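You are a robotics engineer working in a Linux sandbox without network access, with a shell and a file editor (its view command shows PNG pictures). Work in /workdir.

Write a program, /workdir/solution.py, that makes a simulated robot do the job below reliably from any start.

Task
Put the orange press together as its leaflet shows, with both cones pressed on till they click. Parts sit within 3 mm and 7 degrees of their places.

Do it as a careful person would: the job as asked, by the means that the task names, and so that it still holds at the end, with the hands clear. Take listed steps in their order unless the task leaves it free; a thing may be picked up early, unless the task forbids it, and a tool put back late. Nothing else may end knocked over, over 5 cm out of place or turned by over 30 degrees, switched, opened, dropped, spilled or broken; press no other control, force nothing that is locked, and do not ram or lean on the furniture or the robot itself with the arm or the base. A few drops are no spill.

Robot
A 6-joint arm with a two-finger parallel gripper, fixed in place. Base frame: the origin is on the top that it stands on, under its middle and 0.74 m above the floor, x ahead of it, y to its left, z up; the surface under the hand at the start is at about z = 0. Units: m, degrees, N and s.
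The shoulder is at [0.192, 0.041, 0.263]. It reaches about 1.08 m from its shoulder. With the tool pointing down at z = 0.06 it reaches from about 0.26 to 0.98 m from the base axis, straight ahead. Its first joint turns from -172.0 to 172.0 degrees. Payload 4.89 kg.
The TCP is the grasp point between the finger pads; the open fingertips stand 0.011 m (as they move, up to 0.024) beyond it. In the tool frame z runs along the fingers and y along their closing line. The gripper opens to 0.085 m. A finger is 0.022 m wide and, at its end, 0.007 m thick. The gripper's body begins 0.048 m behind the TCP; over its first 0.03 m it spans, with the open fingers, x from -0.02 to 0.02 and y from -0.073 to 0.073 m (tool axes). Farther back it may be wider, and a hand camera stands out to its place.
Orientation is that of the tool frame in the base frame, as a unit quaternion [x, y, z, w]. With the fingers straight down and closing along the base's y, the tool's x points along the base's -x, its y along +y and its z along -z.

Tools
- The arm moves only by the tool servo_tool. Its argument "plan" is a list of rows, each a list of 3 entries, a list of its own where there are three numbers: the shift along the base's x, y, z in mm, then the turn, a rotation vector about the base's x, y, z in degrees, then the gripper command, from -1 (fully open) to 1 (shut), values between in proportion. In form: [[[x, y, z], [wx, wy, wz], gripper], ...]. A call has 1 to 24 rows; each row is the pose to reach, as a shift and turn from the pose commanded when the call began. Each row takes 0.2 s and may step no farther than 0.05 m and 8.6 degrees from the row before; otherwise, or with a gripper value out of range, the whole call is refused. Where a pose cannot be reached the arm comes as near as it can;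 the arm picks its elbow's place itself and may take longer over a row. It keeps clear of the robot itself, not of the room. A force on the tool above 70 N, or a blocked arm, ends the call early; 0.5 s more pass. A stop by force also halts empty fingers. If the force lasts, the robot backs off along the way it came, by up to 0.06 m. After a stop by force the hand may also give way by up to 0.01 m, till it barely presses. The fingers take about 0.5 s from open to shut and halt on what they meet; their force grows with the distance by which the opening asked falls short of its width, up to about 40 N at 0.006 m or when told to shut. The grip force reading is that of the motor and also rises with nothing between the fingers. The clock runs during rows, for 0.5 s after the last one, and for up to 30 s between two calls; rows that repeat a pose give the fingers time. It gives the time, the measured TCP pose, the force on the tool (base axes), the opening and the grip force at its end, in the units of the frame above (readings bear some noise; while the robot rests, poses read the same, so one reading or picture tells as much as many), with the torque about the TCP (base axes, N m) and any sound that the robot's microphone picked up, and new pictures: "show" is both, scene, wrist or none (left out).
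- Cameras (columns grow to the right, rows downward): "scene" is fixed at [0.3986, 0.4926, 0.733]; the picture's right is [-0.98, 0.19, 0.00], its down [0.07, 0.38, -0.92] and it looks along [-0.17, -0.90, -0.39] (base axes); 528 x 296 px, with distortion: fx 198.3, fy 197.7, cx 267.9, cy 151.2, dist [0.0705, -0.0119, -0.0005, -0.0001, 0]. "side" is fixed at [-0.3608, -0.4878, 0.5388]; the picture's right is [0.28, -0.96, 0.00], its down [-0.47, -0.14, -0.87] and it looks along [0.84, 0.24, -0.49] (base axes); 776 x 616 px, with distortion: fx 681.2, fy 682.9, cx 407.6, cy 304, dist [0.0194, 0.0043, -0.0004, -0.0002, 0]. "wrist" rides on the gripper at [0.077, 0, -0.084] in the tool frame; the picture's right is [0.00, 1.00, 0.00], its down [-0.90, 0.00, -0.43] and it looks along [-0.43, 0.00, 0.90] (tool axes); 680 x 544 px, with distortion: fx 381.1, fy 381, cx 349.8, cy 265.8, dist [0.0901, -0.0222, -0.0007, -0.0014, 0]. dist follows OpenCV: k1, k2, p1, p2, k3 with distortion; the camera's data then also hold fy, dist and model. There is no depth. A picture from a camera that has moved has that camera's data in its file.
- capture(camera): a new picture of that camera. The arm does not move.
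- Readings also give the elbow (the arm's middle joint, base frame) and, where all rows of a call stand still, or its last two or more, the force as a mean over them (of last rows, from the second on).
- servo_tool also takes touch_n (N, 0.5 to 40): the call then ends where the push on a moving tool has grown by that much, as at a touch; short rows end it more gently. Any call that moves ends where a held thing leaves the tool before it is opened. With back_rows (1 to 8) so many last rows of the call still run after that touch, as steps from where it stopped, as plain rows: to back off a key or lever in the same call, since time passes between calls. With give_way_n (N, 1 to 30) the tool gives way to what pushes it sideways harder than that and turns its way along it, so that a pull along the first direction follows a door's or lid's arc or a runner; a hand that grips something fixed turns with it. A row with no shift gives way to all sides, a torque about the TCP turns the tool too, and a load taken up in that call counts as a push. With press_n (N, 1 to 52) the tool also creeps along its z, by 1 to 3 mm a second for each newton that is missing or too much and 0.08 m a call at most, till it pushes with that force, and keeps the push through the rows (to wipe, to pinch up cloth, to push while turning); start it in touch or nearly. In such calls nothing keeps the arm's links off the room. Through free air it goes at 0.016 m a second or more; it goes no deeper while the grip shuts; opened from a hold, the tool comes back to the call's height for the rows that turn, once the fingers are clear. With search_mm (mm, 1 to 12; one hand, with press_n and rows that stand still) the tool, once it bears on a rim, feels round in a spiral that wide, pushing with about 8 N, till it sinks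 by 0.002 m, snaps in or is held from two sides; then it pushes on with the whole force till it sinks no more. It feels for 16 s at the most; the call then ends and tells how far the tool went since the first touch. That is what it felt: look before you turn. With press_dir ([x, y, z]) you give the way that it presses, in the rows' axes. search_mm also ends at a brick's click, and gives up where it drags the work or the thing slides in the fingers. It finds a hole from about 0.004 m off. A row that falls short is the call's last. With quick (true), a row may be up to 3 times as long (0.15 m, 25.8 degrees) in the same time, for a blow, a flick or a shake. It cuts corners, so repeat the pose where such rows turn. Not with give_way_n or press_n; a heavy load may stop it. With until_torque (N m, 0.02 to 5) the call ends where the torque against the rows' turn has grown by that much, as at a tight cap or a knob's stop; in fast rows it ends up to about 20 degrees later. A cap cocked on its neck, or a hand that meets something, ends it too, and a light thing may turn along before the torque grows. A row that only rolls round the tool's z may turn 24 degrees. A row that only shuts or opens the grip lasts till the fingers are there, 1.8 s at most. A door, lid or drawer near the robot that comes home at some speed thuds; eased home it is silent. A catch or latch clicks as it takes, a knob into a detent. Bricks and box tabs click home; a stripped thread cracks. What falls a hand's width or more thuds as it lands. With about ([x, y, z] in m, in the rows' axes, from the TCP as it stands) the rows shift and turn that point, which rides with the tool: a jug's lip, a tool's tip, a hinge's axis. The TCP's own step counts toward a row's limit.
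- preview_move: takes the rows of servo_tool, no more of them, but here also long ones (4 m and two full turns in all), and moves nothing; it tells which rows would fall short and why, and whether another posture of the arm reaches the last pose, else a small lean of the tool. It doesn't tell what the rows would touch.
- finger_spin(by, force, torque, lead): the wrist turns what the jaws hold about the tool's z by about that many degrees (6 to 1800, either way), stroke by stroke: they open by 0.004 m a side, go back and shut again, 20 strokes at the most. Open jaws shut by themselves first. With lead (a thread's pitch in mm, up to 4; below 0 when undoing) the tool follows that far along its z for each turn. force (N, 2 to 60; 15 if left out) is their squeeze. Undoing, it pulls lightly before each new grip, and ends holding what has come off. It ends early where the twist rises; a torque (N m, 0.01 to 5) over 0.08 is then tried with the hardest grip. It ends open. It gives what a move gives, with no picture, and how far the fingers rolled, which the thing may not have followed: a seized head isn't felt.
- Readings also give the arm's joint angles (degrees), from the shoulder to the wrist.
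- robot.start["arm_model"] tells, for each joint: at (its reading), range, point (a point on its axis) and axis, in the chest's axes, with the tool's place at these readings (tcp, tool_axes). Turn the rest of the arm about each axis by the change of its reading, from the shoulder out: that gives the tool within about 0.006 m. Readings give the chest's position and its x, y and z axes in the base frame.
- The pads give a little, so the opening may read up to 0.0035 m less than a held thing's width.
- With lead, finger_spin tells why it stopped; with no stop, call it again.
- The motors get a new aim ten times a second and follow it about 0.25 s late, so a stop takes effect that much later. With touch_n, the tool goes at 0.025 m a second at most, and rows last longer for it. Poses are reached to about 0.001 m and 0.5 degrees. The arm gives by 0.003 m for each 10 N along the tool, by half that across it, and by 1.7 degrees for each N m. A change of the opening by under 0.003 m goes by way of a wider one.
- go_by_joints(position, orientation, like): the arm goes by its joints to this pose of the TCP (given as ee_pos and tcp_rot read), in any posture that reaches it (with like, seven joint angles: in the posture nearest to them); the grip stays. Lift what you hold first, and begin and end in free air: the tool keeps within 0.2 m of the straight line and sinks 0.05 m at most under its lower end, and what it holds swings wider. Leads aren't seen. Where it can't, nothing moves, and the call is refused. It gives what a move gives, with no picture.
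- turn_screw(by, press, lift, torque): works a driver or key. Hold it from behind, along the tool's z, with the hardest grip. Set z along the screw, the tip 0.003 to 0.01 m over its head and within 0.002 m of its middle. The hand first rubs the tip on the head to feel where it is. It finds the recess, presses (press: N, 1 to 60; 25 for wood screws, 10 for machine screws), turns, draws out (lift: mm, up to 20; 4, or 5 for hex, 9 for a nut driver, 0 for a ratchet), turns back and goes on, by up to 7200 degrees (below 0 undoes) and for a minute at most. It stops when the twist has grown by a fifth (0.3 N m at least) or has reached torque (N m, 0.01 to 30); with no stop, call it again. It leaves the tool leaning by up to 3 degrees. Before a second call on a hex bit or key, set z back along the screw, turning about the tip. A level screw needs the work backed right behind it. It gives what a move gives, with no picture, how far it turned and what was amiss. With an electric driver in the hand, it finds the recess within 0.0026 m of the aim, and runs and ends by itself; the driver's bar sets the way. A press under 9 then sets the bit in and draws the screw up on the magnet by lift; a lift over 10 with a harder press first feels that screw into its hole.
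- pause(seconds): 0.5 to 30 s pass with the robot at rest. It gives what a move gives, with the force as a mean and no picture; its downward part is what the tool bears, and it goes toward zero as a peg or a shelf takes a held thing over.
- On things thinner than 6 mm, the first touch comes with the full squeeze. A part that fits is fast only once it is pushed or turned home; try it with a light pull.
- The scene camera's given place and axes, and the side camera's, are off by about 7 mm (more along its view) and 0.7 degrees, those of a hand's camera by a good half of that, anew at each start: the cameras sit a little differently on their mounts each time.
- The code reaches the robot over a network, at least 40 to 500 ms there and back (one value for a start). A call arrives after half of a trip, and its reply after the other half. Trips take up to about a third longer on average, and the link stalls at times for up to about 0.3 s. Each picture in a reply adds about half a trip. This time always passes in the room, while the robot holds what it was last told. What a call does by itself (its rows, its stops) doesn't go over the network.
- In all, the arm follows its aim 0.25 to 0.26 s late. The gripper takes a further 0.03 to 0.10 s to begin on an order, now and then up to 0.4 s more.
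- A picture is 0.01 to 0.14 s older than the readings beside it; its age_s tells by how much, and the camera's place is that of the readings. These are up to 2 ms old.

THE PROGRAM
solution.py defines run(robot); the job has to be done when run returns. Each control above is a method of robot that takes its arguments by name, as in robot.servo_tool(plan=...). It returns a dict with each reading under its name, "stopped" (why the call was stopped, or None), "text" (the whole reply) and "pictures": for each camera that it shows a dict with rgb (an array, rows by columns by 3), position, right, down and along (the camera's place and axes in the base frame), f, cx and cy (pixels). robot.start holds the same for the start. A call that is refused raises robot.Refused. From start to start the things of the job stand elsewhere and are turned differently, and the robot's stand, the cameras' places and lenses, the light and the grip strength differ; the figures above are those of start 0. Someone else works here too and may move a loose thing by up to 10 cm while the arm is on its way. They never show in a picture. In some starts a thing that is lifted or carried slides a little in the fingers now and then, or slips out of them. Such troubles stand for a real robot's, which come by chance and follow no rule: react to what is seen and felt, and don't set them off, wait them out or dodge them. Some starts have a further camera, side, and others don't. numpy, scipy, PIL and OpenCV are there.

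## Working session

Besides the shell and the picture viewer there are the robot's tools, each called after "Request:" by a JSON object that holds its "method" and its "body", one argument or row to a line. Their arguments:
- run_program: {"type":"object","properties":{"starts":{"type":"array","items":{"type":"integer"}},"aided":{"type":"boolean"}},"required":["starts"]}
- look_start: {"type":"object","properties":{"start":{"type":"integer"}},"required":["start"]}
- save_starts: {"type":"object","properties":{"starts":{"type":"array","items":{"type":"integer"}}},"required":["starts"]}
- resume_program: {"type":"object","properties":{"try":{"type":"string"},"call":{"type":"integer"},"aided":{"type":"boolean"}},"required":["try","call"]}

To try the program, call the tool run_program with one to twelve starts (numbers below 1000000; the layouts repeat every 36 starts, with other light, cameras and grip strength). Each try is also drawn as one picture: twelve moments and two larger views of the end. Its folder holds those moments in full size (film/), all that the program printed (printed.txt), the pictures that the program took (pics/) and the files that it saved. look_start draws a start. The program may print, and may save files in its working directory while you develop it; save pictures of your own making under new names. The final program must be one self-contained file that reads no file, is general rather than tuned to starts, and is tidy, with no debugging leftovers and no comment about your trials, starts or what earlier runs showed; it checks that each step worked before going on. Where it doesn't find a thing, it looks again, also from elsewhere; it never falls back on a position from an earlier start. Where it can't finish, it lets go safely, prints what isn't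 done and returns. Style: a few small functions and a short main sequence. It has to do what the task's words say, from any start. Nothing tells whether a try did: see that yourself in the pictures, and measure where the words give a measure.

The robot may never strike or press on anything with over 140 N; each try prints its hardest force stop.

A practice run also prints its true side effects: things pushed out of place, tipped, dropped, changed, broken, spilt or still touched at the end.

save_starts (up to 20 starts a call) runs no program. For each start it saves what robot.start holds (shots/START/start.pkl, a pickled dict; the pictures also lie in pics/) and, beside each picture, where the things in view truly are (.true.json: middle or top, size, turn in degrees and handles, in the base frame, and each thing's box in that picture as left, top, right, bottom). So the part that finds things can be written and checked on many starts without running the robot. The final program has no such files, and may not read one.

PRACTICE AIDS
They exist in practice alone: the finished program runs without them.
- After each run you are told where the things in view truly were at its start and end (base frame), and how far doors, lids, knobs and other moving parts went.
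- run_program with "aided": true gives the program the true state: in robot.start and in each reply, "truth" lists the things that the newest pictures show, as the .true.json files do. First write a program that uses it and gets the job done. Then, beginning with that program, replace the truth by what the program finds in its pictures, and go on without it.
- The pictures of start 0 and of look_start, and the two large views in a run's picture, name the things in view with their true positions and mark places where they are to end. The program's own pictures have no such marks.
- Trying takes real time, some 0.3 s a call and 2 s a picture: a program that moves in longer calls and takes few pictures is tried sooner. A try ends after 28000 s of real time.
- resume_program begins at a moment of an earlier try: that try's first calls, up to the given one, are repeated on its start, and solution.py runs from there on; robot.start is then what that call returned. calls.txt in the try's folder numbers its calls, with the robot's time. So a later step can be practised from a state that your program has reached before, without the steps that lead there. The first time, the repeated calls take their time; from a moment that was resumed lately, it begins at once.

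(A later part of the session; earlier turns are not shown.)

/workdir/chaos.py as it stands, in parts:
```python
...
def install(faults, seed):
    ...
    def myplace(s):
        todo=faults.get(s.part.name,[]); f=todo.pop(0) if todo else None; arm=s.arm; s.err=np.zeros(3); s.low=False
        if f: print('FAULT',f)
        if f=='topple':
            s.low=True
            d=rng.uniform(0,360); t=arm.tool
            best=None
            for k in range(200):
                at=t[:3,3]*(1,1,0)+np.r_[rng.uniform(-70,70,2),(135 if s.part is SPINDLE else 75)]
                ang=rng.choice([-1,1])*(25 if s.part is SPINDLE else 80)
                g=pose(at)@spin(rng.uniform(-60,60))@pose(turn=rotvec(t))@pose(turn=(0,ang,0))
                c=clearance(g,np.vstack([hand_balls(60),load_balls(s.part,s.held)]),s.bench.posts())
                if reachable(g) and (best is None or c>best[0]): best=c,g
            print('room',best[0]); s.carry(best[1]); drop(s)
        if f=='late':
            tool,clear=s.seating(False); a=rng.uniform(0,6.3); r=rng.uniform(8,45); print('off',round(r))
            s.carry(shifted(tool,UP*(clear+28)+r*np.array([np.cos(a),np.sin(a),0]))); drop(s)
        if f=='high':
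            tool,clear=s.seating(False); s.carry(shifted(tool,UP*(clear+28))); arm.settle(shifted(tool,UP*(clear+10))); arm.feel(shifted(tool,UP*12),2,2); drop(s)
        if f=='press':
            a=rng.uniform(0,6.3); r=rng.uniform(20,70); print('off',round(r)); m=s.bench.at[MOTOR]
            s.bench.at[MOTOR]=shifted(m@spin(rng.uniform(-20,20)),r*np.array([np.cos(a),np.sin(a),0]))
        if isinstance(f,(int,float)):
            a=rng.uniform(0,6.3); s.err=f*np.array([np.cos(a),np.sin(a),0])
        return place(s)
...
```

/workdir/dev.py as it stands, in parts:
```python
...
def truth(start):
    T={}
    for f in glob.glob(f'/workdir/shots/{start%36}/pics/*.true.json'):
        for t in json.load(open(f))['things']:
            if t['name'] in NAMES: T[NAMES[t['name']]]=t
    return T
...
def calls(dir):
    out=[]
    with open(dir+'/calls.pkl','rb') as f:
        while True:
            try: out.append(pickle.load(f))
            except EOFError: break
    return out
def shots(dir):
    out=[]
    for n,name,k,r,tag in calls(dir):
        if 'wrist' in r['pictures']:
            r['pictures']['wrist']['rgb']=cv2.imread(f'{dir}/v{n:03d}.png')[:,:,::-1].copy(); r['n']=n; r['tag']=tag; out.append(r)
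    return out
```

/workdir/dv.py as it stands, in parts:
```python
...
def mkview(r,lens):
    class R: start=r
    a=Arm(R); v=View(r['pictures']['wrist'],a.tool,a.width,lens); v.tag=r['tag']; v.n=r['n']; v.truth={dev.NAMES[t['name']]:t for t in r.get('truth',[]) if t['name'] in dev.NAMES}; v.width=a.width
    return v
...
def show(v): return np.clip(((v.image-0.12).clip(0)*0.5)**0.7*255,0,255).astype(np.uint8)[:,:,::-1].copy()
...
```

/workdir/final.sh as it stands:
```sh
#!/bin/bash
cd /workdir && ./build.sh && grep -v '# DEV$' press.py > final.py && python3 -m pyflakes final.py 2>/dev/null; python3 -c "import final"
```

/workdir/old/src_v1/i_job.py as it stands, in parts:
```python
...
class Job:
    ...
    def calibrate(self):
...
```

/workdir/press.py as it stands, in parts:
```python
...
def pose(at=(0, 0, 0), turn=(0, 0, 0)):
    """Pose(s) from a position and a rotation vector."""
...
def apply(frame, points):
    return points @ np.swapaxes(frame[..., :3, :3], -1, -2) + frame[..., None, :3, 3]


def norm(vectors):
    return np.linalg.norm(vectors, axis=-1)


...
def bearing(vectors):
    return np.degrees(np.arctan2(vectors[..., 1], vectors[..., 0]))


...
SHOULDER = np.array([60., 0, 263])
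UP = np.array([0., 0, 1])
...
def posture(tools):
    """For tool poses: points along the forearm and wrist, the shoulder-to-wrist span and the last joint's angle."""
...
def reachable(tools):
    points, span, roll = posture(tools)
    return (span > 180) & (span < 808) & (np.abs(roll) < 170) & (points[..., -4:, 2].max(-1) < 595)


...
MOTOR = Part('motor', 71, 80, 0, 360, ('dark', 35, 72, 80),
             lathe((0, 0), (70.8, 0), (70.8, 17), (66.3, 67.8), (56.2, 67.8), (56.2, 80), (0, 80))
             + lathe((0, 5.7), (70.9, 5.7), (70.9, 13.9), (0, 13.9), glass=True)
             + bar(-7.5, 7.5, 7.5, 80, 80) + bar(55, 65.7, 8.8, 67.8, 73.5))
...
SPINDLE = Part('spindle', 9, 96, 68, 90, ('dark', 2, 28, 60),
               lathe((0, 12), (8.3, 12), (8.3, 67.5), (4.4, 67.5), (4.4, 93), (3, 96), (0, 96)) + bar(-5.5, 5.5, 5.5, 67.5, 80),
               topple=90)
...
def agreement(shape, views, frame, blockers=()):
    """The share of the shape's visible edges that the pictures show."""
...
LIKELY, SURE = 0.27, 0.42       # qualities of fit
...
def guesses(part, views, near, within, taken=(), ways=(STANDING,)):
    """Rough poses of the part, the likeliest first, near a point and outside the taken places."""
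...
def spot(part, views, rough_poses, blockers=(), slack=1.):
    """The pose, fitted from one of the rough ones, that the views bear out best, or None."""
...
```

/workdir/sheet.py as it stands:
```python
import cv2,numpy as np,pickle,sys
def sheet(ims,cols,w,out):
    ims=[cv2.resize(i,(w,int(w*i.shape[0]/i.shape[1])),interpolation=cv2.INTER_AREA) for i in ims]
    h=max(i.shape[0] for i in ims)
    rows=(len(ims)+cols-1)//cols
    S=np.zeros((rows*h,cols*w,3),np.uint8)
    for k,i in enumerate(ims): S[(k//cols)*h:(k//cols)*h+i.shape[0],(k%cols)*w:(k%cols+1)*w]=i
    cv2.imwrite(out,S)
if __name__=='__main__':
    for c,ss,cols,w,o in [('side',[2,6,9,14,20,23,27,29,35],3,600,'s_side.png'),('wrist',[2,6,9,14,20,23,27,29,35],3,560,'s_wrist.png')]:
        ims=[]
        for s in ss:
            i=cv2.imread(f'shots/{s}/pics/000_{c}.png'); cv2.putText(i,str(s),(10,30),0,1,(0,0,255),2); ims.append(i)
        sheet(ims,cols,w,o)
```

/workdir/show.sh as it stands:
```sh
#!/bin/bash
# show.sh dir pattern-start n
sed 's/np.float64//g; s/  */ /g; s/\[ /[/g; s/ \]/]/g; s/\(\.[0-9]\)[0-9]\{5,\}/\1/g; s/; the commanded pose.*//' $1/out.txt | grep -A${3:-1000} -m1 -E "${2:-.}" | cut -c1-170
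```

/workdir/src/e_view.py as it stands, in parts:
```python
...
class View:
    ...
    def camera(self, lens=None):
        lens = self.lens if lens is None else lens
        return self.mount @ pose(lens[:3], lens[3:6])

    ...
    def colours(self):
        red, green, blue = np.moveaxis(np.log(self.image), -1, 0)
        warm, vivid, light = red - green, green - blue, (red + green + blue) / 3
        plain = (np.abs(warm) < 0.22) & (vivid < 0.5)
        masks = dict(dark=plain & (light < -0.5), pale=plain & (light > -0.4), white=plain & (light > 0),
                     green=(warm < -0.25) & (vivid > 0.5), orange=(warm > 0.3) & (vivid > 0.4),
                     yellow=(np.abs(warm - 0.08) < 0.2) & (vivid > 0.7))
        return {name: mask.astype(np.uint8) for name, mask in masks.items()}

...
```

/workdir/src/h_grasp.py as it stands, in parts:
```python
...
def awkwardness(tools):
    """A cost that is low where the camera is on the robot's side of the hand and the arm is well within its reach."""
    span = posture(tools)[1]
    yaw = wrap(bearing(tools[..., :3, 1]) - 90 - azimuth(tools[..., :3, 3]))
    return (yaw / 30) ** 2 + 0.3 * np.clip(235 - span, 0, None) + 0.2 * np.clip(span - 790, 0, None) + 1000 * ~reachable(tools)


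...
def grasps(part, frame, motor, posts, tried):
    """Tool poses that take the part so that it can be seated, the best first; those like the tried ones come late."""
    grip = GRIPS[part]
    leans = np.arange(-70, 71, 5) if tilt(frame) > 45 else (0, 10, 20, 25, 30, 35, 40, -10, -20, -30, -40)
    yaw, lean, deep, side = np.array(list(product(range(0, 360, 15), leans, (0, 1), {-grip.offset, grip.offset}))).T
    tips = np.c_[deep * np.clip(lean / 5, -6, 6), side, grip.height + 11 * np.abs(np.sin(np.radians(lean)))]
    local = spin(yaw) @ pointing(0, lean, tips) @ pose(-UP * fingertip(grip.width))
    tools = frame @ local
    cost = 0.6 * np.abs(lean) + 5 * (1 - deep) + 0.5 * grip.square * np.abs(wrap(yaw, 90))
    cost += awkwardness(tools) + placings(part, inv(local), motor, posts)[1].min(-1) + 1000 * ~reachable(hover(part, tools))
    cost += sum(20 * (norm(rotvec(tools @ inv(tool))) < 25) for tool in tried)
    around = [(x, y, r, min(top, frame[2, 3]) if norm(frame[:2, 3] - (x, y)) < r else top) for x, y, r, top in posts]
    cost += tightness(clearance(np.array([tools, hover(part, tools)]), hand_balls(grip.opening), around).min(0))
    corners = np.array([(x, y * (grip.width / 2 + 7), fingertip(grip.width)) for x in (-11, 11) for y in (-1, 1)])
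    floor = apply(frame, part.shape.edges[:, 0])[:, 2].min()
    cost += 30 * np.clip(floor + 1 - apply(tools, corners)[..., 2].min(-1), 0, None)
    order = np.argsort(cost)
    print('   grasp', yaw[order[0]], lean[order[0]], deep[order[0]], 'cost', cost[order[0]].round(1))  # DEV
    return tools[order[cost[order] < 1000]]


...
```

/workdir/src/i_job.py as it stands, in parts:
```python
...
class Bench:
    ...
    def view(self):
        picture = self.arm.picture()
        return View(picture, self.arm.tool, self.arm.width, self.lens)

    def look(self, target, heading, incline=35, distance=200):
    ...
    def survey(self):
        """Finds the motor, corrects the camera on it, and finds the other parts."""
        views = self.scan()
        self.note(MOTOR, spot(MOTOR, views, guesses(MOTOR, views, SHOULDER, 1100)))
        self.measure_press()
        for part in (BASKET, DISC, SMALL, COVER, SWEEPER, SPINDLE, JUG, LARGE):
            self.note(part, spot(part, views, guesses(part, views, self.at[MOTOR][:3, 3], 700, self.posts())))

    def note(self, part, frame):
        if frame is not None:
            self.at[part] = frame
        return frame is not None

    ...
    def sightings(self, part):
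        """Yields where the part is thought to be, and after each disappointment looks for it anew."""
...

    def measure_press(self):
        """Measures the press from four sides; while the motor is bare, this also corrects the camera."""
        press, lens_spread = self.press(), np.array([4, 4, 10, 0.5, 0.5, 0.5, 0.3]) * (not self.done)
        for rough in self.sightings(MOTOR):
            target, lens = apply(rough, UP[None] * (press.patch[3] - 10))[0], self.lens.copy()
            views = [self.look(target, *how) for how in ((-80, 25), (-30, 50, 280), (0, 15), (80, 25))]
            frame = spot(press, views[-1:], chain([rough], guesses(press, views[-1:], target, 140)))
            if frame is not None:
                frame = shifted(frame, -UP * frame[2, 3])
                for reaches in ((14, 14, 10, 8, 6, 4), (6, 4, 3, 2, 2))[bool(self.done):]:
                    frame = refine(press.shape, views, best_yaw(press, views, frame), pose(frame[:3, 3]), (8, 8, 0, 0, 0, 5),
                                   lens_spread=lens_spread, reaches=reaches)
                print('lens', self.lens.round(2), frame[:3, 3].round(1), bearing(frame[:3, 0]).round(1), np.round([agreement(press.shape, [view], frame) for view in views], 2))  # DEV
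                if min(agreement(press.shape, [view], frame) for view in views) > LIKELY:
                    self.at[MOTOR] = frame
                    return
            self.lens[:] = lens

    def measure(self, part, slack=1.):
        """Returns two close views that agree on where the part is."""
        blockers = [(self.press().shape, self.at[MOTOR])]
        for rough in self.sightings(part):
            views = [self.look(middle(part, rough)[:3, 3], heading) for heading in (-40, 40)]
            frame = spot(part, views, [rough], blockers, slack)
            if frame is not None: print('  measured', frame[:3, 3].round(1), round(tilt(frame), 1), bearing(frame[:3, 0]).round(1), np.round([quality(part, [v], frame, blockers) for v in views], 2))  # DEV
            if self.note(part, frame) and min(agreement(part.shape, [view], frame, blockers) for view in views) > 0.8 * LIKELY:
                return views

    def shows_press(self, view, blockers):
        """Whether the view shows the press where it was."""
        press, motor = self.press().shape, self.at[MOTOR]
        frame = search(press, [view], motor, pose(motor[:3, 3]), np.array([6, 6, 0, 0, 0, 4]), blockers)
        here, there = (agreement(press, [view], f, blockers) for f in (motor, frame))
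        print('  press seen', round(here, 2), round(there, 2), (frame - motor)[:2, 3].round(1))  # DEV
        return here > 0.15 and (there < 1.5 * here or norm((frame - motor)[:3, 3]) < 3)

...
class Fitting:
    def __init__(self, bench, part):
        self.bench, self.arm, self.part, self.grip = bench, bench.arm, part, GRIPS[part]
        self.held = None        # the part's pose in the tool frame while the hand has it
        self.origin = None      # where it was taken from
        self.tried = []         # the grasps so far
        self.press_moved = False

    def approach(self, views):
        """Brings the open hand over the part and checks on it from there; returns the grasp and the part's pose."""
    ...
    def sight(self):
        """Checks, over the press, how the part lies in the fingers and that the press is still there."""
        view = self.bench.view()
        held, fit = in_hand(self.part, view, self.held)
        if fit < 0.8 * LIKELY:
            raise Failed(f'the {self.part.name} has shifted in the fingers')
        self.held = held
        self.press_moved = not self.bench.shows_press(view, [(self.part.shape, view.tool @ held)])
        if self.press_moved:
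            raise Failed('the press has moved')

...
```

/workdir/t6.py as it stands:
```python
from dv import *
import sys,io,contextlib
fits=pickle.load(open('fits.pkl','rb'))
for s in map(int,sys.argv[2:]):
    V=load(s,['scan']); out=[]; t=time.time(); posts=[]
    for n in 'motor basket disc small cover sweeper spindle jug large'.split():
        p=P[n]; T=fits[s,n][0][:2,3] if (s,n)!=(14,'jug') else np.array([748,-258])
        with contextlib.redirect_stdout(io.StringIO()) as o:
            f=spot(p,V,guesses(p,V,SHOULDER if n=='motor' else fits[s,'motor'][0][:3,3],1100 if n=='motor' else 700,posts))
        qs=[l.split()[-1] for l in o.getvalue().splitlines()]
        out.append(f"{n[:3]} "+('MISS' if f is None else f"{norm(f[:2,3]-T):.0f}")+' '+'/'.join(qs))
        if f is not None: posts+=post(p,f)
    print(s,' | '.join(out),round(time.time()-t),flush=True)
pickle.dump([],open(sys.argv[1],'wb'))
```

```bash
cd /workdir; python3 - <<'E'
s=open('src/e_view.py').read()
s=s.replace("plain = (np.abs(warm) < 0.22) & (vivid < 0.5)","plain = (np.abs(warm) < 0.28) & (vivid < 0.55)")
s=s.replace("dark=plain & (light < -0.5)","dark=plain & (light < -0.3)").replace("white=plain & (light > 0)","white=plain & (light > -0.1)")
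open('src/e_view.py','w').write(s)
s=open('src/i_job.py').read()
s=s.replace("self.note(MOTOR, spot(MOTOR, views, guesses(MOTOR, views, SHOULDER, 1100)))","self.note(MOTOR, next(guesses(MOTOR, views, SHOULDER, 1100), None))")
a=s.index("    def measure_press"); b=s.index("    def measure(")
s=s[:a]+'''    def measure_press(self):
        """Measures the press from four sides, which also corrects the camera."""
        press, lens = self.press(), self.lens.copy()
        for rough in self.sightings(MOTOR):
            target = apply(rough, UP[None] * (press.patch[3] - 10))[0]
            views = [self.look(target, *how) for how in ((-80, 25), (-30, 50, 280), (0, 15), (80, 25))]
            frame = spot(press, views[-1:], chain([rough], guesses(press, views[-1:], target, 140)))
            if frame is not None:
                frame = calibrate(press, views, frame)
                print('lens', self.lens.round(2), frame[:3, 3].round(1), bearing(frame[:3, 0]).round(1), np.round([agreement(press.shape, [view], frame) for view in views], 2))  # DEV
                if min(agreement(press.shape, [view], frame) for view in views) > LIKELY:
                    self.at[MOTOR] = frame
                    return
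            self.lens[:] = lens

'''+s[b:]
s=s.replace("return here > 0.15 and (there < 1.5 * here or norm((frame - motor)[:3, 3]) < 3)","return max(here, there) > 0.16 and (there < 1.5 * here or norm((frame - motor)[:3, 3]) < 4)")
s=s.replace("        self.press_moved = False\n\n    def approach","        self.press_moved = self.press_measured = False\n\n    def approach")
s=s.replace("self.press_moved = not self.bench.shows_press(view, [(self.part.shape, view.tool @ held)])","self.press_moved = not (self.press_measured or self.bench.shows_press(view, [(self.part.shape, view.tool @ held)]))")
s=s.replace("                    self.press_moved = False\n","                    self.press_moved, self.press_measured = False, True\n")
open('src/i_job.py','w').write(s)
s=open('src/h_grasp.py').read()
s=s.replace("    cost += awkwardness(tools) + placings","    cost += 0.02 * norm((tools - motor)[:, :2, 3])\n    cost += awkwardness(tools) + placings")
open('src/h_grasp.py','w').write(s)
s=open('chaos.py').read()
s=s.replace("if reachable(g) and (best is None or c>best[0]): best=c,g","c=min(c,25)-0.05*norm(posture(g)[0][-1][:2]-(450,-200))\n                if reachable(g) and (best is None or c>best[0]): best=c,g")
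s=s.replace("(135 if s.part is SPINDLE else 75)","(135 if s.part is SPINDLE else 85)").replace("else 80)","else 75)")
open('chaos.py','w').write(s)
E
./final.sh; bash both.sh t6.py | cut -c1-200
cat > faults.json <<'E'
{"26": {"spindle":["topple"],"small cone":["topple"],"large cone":["topple"]},
 "24": {"jug":["press"],"pulp disc":["press"],"small cone":["high"],"large cone":["high"],"cover":["press"]},
 "28": {"spindle":["late"],"basket":["late"],"sweeper":["late"],"cover":["late"]},
 "30": {"small cone":["late"],"large cone":["late"],"cover":["late"]}}
E
```

```text
0 mot 0 0.55 | bas 0 0.57 | dis 2 0.44 | sma 0 0.58 | cov 0 0.39 | swe 2 0.43 | spi 1 0.44 | jug 1 0.43 | lar 5 0.53 25
2 mot 1 0.5 | bas 0 0.54 | dis 5 0.4/0.41/0.4 | sma 1 0.52 | cov 0 0.43 | swe 2 0.46 | spi 2 0.44 | jug 1 0.38/0.22/0.15 | lar 2 0.58 32
4 mot 1 0.55 | bas 0 0.54 | dis 1 0.43 | sma 1 0.54 | cov 0 0.41/0.19 | swe 1 0.49 | spi 1 0.47 | jug 1 0.42 | lar 1 0.53 32
5 mot 0 0.56 | bas 1 0.58 | dis 3 0.46 | sma 1 0.54 | cov 0 0.49 | swe 2 0.52 | spi 1 0.47 | jug 0 0.45 | lar 7 0.54 39
9 mot 0 0.58 | bas 1 0.53 | dis 2 0.49 | sma 0 0.6 | cov 1 0.42 | swe 1 0.51 | spi 1 0.47 | jug 1 0.43 | lar 1 0.63 34
14 mot 0 0.56 | bas 1 0.56 | dis 1 0.43 | sma 0 0.55 | cov 0 0.43 | swe 1 0.49 | spi 2 0.46 | jug 1 0.43 | lar 1 0.66 32
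18 mot 1 0.55 | bas 0 0.53 | dis 2 0.44 | sma 0 0.55 | cov 0 0.47 | swe 2 0.48 | spi 2 0.5 | jug 1 0.45 | lar 5 0.45 24
20 mot 0 0.53 | bas 0 0.5 | dis 3 0.43 | sma 0 0.43 | cov 1 0.39/0.2 | swe 1 0.45 | spi 1 0.42/0.15/0.13 | jug 1 0.36/0.19/0.19 | lar 1 0.61 31
23 mot 0 0.55 | bas 0 0.54 | dis 2 0.47 | sma 0 0.53 | cov 0 0.49 | swe 2 0.45 | spi 1 0.44 | jug 1 0.43 | lar 1 0.48 28
27 mot 0 0.53 | bas 0 0.52 | dis 0 0.41/0.41/0.41 | sma 1 0.52 | cov 0 0.41/0.0/0.0 | swe 0 0.48 | spi 3 0.47 | jug 2 0.4/0.19/0.2 | lar 6 0.53 47
29 mot 1 0.55 | bas 2 0.5 | dis 1 0.52 | sma 3 0.51 | cov 3 0.51 | swe 1 0.53 | spi 3 0.43 | jug 6 0.33/0.13/0.13 | lar 1 0.7 40
35 mot 0 0.58 | bas 0 0.55 | dis 1 0.46 | sma 0 0.6 | cov 1 0.53 | swe 0 0.53 | spi 2 0.44 | jug 1 0.51 | lar 1 0.63 33
0
```

Request:
{"method": "run_program", "body": {
  "starts": [24,26,28,30],
  "aided": true
}}

```text
start 24: the program ran to its end; ended at 949 s after 440 calls; force stops 0; side effects: none; picture: runs/019_start24/film.png
truly, at the start (base frame, m): press motor middle [0.53, -0.334, 0.04], turned 180.0 degrees; juice jug middle [0.739, -0.159, 0.044], turned 93.0 degrees; drive spindle middle [0.381, -0.29, 0.056], turned 178.0 degrees; pulp disc middle [0.936, -0.335, 0.019], turned 47.0 degrees; strainer basket middle [0.443, -0.55, 0.024], turned 170.0 degrees; pulp sweeper middle [0.692, -0.346, 0.021], turned -79.0 degrees; dust cover middle [0.201, -0.3, 0.053], turned 178.0 degrees; small cone middle [0.163, -0.488, 0.029], turned -64.0 degrees; large cone middle [0.908, -0.201, 0.034], turned -106.0 degrees; parts board middle [0.279, -0.372, 0.016], turned 178.0 degrees
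truly, at the end (base frame, m): press motor middle [0.53, -0.334, 0.04], turned 180.0 degrees; juice jug middle [0.512, -0.334, 0.104], turned 180.0 degrees; drive spindle middle [0.53, -0.334, 0.116], turned -178.0 degrees; pulp disc middle [0.53, -0.334, 0.123], turned 60.0 degrees; strainer basket middle [0.53, -0.334, 0.136], turned -160.0 degrees; pulp sweeper middle [0.53, -0.334, 0.137], turned -88.0 degrees; dust cover middle [0.529, -0.335, 0.188], turned -122.0 degrees; small cone middle [0.53, -0.334, 0.171], turned -33.0 degrees; large cone middle [0.53, -0.334, 0.179], turned -135.0 degrees; parts board middle [0.279, -0.372, 0.016], turned 178.0 degrees

start 26: the program ran to its end; ended at 511 s after 278 calls; force stops 0; side effects: none; picture: runs/019_start26/film.png
truly, at the start (base frame, m): press motor middle [0.531, -0.321, 0.04], turned -175.0 degrees; juice jug middle [0.741, -0.181, 0.044], turned 12.0 degrees; drive spindle middle [0.375, -0.249, 0.056], turned -180.0 degrees; pulp disc middle [0.88, -0.406, 0.019], turned 176.0 degrees; strainer basket middle [0.347, -0.457, 0.027], turned -82.0 degrees; pulp sweeper middle [0.715, -0.4, 0.021], turned -164.0 degrees; dust cover middle [0.195, -0.264, 0.053], turned -180.0 degrees; small cone middle [0.159, -0.564, 0.021], turned -155.0 degrees; large cone middle [0.925, -0.212, 0.034], turned 20.0 degrees
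truly, at the end (base frame, m): press motor middle [0.531, -0.321, 0.04], turned -175.0 degrees; juice jug middle [0.514, -0.323, 0.104], turned -175.0 degrees; drive spindle middle [0.468, -0.269, 0.009], turned -27.0 degrees; pulp disc middle [0.88, -0.406, 0.019], turned 176.0 degrees; strainer basket middle [0.347, -0.457, 0.027], turned -82.0 degrees; pulp sweeper middle [0.715, -0.4, 0.021], turned -164.0 degrees; dust cover middle [0.195, -0.264, 0.053], turned -180.0 degrees; small cone middle [0.159, -0.564, 0.021], turned -155.0 degrees; large cone middle [0.925, -0.212, 0.034], turned 20.0 degrees; parts board middle [0.275, -0.334, 0.016], turned -180.0 degrees

start 28: the program ran to its end; ended at 3403 s after 1256 calls; force stops 0; side effects: none; picture: runs/019_start28/film.png
truly, at the start (base frame, m): press motor middle [0.523, -0.353, 0.04], turned 179.0 degrees; juice jug middle [0.644, -0.167, 0.041], turned 0.0 degrees; drive spindle middle [0.363, -0.272, 0.056], turned -179.0 degrees; pulp disc middle [0.963, -0.374, 0.016], turned -10.0 degrees; strainer basket middle [0.331, -0.491, 0.027], turned -15.0 degrees; pulp sweeper middle [0.708, -0.413, 0.021], turned -159.0 degrees; dust cover middle [0.184, -0.29, 0.053], turned -179.0 degrees; small cone middle [0.117, -0.49, 0.029], turned -71.0 degrees; large cone middle [0.838, -0.188, 0.034], turned 119.0 degrees
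truly, at the end (base frame, m): press motor middle [0.523, -0.353, 0.04], turned 179.0 degrees; juice jug middle [0.505, -0.353, 0.104], turned 179.0 degrees; drive spindle middle [0.551, -0.35, 0.093], turned -164.0 degrees; pulp disc middle [0.963, -0.374, 0.016], turned -10.0 degrees; strainer basket middle [0.331, -0.491, 0.027], turned -15.0 degrees; pulp sweeper middle [0.708, -0.413, 0.021], turned -159.0 degrees; dust cover middle [0.184, -0.29, 0.053], turned -179.0 degrees; small cone middle [0.117, -0.49, 0.029], turned -71.0 degrees; large cone middle [0.838, -0.188, 0.034], turned 119.0 degrees; parts board middle [0.265, -0.358, 0.016], turned -179.0 degrees

start 30: the program ran to its end; ended at 1299 s after 625 calls; force stops 3, the hardest at 72 N; side effects: none; picture: runs/019_start30/film.png
truly, at the start (base frame, m): press motor middle [0.538, -0.33, 0.04], turned -173.0 degrees; juice jug middle [0.728, -0.229, 0.044], turned -107.0 degrees; drive spindle middle [0.373, -0.297, 0.056], turned 175.0 degrees; pulp disc middle [0.883, -0.413, 0.019], turned 179.0 degrees; strainer basket middle [0.159, -0.459, 0.027], turned 170.0 degrees; pulp sweeper middle [0.718, -0.417, 0.021], turned -161.0 degrees; dust cover middle [0.274, -0.246, 0.053], turned 172.0 degrees; small cone middle [0.442, -0.15, 0.021], turned -150.0 degrees; large cone middle [0.912, -0.134, 0.026], turned -177.0 degrees; parts board middle [0.265, -0.372, 0.016], turned 175.0 degrees
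truly, at the end (base frame, m): press motor middle [0.537, -0.33, 0.04], turned -173.0 degrees; juice jug middle [0.519, -0.332, 0.104], turned -171.0 degrees; drive spindle middle [0.536, -0.33, 0.116], turned -175.0 degrees; pulp disc middle [0.537, -0.33, 0.123], turned 159.0 degrees; strainer basket middle [0.538, -0.33, 0.136], turned -150.0 degrees; pulp sweeper middle [0.536, -0.329, 0.137], turned -177.0 degrees; dust cover middle [0.274, -0.246, 0.053], turned 172.0 degrees; small cone middle [0.535, -0.328, 0.171], turned 112.0 degrees; large cone middle [0.582, -0.347, 0.159], turned 101.0 degrees; parts board middle [0.265, -0.372, 0.016], turned 175.0 degrees
```

```bash
cd /workdir; ./show.sh runs/019_start24 | grep -E "==|FAULT|off|Try|lens|press seen|check|click|pressed" | head -40 | tr '\n' '|'; echo; echo; ./show.sh runs/019_start26 FAULT 12;  echo; ./show.sh runs/019_start28 FAULT 22;
```

```text
lens [3.81 -0.54 -10.97 -0.15 -0.14 0.1 -0.03] [530.1 -333.6 0.] -179.9 [0.62 0.57 0.64 0.6]|== jug 69.3|FAULT press|off 40| press seen 0.09 0.27 [8.8 -29.5]|Trying again: the press has moved.|lens [3.45 -0.47 -10.75 -0.18 -0.04 0.07 -0.09] [530.3 -333.8 0.] -180.0 [0.64 0.57 0.66 0.63]| check [-0.3 -0. 0.1] 0.1 0.1|== spindle 232.6| press seen 0.5 0.51 [0.3 0.2]| check [-0.5 -0.3 0.2] 0.6 1.0|== pulp disc 300.6|FAULT press|off 48| press seen 0.09 0.14 [9.8 2.9]|Trying again: the press has moved.|lens [3.27 -0.79 -10.42 -0.2 -0.05 0.04 -0.13] [529.8 -333.6 0.] -179.8 [0.54 0.49 0.46 0.48]| check [1.4 0.3 -0.1] 0.1 -0.2|== basket 454.8| press seen 0.31 0.33 [-0.2 -0.4]| check [-0.1 -0.2 -0.1] 0.3 0.3|== sweeper 515.8| press seen 0.44 0.4 [-0.9 0.6]| check [-0.6 0.9 -0.9] 0.1 0.0|== small cone 578.0|FAULT high| press seen 0.42 0.35 [-0.8 0.5]| check [-1. 0.3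 -0.3] 0.6 0.1|== large cone 655.9|Trying again: the large cone has moved.|FAULT high| press seen 0.33 0.36 [0.9 0.8]| check [0.6 0.4 -0.5] 1.1 0.4|== cover 776.3|FAULT press|off 24| press seen 0.11 0.33 [-16.7 17.3]|Trying again: the press has moved.|lens [3.29 0.15 -10.74 0. 0.01 0. -0.05] [530. -333.7 0.] 179.9 [0.41 0.47 0.46 0.41]| check [0.7 0.6 -0.2] 0.1 0.3|

FAULT topple
room 24.3
Trying again: the fingers are empty.
 spot spindle [368. -268. 106.] [367.8 -283.1 112.1] 26.2 0.0
 spot spindle [448. -308. 12.] [446.6 -310.3 8.6] 89.7 0.63
 spot spindle [447. -310. 9.] [446.3 -311.3 8.2] 89.8 0.6
 measured [446.3 -311.3 8.2] 89.8 154.4 [0.59 0.56]
 grasp 345 -70 0 cost 176.4
 hover 0.37
 refit [-0.3 0.1 0.6] 89.8
 at grasp [0.4 1.2 -6.3] stopped in row 19: the force on the tool changed by as much as was asked
Trying again: something is in the way of the fingers at the spindle.
 spot spindle [446. -311. 8.] [446.3 -311.3 7.9] 89.5 0.6

FAULT late
off 41
Trying again: the fingers are empty.
 spot spindle [547. -387. 169.] [547.5 -397.6 166.1] 0.9 0.1
 spot spindle [537. -307. 144.] [531.9 -297.9 139.4] 3.4 0.27
 spot spindle [532. -315. 12.] [532.5 -314.7 12.3] 90.0 0.0
 spot spindle [383. -571. 12.] [396.3 -580.7 -1.1] 88.0 0.11
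 spot spindle [542. -307. 130.] [541. -292.6 133.9] 8.2 0.26
 spot spindle [713. -382. 12.] [711.9 -388.4 13.] 91.6 0.23
 spot spindle [649. -481. 12.] [647.9 -484.6 20.] 94.8 0.21
 spot spindle [532. -298. 139.] [530.7 -289.4 131.5] 1.1 0.08
 spot spindle [598. -311. 12.] [594.5 -311.2 15.5] 90.7 0.23
 spot spindle [712. -384. 12.] [706.8 -387.1 4.4] 85.8 0.21
 spot spindle [567. -267. 12.] [567.1 -269.5 7.9] 88.7 0.26
 spot spindle [652. -442. 12.] [656.2 -447.2 7.4] 84.6 0.25
 spot spindle [477. -267. 12.] [476.3 -277.2 21.6] 87.8 0.0
 spot spindle [612. -328. 12.] [607.5 -334.5 15.9] 88.3 0.06
 spot spindle [591. -303. 12.] [594.9 -302.2 9.6] 91.5 0.24
 spot spindle [450. 530. 32.] [442.9 535.7 29.2] 4.0 0.03
 spot spindle [413. -416. 12.] [412.4 -418.3 9.4] 92.1 0.2
 spot spindle [-108. 594. 12.] [-112.4 591.6 13.5] 92.7 0.05
 spot spindle [372. -704. 12.] [375.1 -705.4 15.1] 87.3 0.04
 spot spindle [556. -360. 12.] [555.6 -360.2 12.3] 90.0 0.0
```

```bash
cd /workdir; ./show.sh runs/019_start30 FAULT 110 | grep -vE "refit|press seen|spot"; grep -i force runs/019_start30/calls.txt | head -5
```

```text
FAULT late
off 24
Trying again: the fingers are empty.
 measured [545.8 -298.1 141.2] 24.4 -4.0 [0.38 0.4]
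 check [-11.6 -31.7 -9.8] 24.4 0.3
 grasp 45 0 1 cost 36.6
 hover 0.29
 at grasp [0.6 0.2 -5.1] stopped in row 3: the force on the tool changed by as much as was asked
Trying again: something is in the way of the fingers at the small cone.
 measured [550.4 -301.9 138.6] 36.0 -7.9 [0.52 0.58]
 check [-15.8 -27.4 -12.4] 36.0 0.4
 grasp 45 40 0 cost 47.5
 hover 0.52
 at grasp [0.3 0.4 0.7] None
 width 41.7
 in hand [0.2 -0.1 0.2] [-0.4 0.5 0.7] 0.4
 in hand [-3.3 -1. 4.8] [-0.1 5.5 1.2] 0.46
 lowered [-0.7 -0.8 12.] True 41.7
 wriggled [-0.5 -1.5 -1.] stopped in row 2: it sank and bears again, or is held from two sides
 lowered [-0.3 -1.4 -1.] True snap 41.2
 measured [537.8 -330.8 150.6] 1.0 -83.6 [0.54 0.55]
 check [0. -0.1 -0.4] 1.0 -0.2
== large cone 518.0
 measured [912.7 -134.5 0.] 1.1 -0.0 [0.64 0.51]
 grasp 345 0 1 cost 8.5
 hover 0.61
 at grasp [-0.8 0.4 -0.3] None
 width 57.5
FAULT late
off 30
Trying again: the fingers are empty.
 measured [564.2 -296.7 151.7] 21.8 1.2 [0.35 0.27]
 grasp 270 0 1 cost 36.4
 hover 0.33
 at grasp [0.3 0.3 0.7] None
 width 60.1
 in hand [-0. -0. -0.1] [-0.1 -0.1 -0.] 0.11
 in hand [9.9 0.6 5.5] [-0.1 -12.2 -0.] 0.19
Trying again: the large cone has shifted in the fingers.
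 measured [563.2 -298.7 150.8] 25.6 2.5 [0.32 0.24]
 grasp 270 25 1 cost 49.7
 hover 0.16
Trying again: the large cone has moved.
 measured [563.8 -298.5 150.] 24.2 3.2 [0.31 0.24]
 grasp 270 25 1 cost 51.4
 hover 0.15
Trying again: the large cone has moved.
 measured [562.9 -298.3 151.2] 25.9 2.0 [0.33 0.26]
 grasp 270 25 1 cost 48.3
 hover 0.16
Trying again: the large cone has moved.
 measured [563.1 -298.4 150.6] 24.5 2.5 [0.33 0.25]
 grasp 270 25 1 cost 49.1
 hover 0.15
Trying again: the large cone has moved.
 measured [563.4 -298.3 150.5] 25.2 2.9 [0.33 0.23]
 grasp 270 25 1 cost 50.8
 hover 0.16
Trying again: the large cone has moved.
 measured [563.9 -298.3 150.2] 23.7 3.6 [0.34 0.22]
 grasp 255 -30 0 cost 58.0
 hover 0.23
 at grasp [0.3 0.2 1.] None
 width 59.1
 in hand [-0. -0.2 -0.3] [0. -0.1 0.] 0.09
 in hand [13.2 -1.1 8.7] [0.1 0.9 0.1] 0.27
 lowered [1. -1.2 44.3] True 59.0
 wriggled [5.8 -4.3 38.2] stopped in row 2: it sank and bears again, or is held from two sides
 lowered [6.8 -4.2 37.7] True 59.0
 in hand [-0. -0. -0.1] [0. 0.1 -0.1] 0.17
 in hand [13.8 -0. -2.8] [0. 7.1 0.1] 0.23
 lowered [-0.2 -1.4 37.8] True 59.0
 wriggled [6.2 -4.7 21.4] stopped in row 2: it sank and bears again, or is held from two sides
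 lowered [6.3 -4.4 21.5] True 59.0
 in hand [0.3 -0. -0.1] [0. 0.3 0.] 0.11
 in hand [15.3 -0.2 -16.3] [0.7 18.1 -0.9] 0.36
 lowered [-0.2 -0.7 42.5] True 59.0
```

```bash
cd /workdir; python3 - <<'E'
import dev,numpy as np,re
np.set_printoptions(suppress=True,precision=1,linewidth=200)
C=dev.calls('runs/019_start30/log')
for n,name,k,r,tag in C:
    if r.get('stopped') and 'touch_n' not in k and 'press_n' not in k:
        print(n,tag,len(k['plan']),k['plan'][-1][0],1000*np.array(r['ee_pos']),r['wrist_force'],r['width'],r['stopped'][:90])
E
cat > t10.py <<'E'
from dv import *
import re
d='runs/019_start30'
lens=np.array([float(x) for x in re.findall(r'lens \[([^]]*)\]',open(d+'/out.txt').read())[0].split()])
S=[r for r in dev.shots(d+'/log') if r['tag']=='large cone'][3:12]
V=[mkview(r,lens) for r in S]
print([v.truth.get('large') for v in V[2:4]])
f=pose((564.2,-296.7,151.7))
ims=[show(v) for v in V]
sheet(ims[2:8],3,520,'a.png')
E
python3 t10.py
```

```text
614 large cone 19 [-186.584, -664.078, -68.357] [ 834.1 -586.1  151.6] [3.5, 5.7, 2.8] 0.0832 stopped in row 15: the force on the tool passed its limit at 70 N (the readings are from a
618 large cone 8 [-103.484, -232.778, -95.857] [ 788.7 -622.7  194.9] [3.2, 4.7, 2.6] 0.0838 stopped in row 5: the force on the tool passed its limit at 72 N (the readings are from af
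622 large cone 7 [-62.084, -199.578, -139.957] [ 755.  -644.9  221.5] [2.2, 4.5, 3.1] 0.0845 stopped in row 5: the force on the tool passed its limit at 70 N (the readings are from af
[{'name': 'large cone', 'centre': [0.573, -0.297, 0.158], 'size': [0.057, 0.057, 0.051], 'yaw': 133.0, 'tilt': 74, 'foot_top_z': [0.114, 0.202]}, {'name': 'large cone', 'centre': [0.573, -0.297, 0.158], 'size': [0.057, 0.057, 0.051], 'yaw': 133.0, 'tilt': 74, 'foot_top_z': [0.114, 0.202]}]
```

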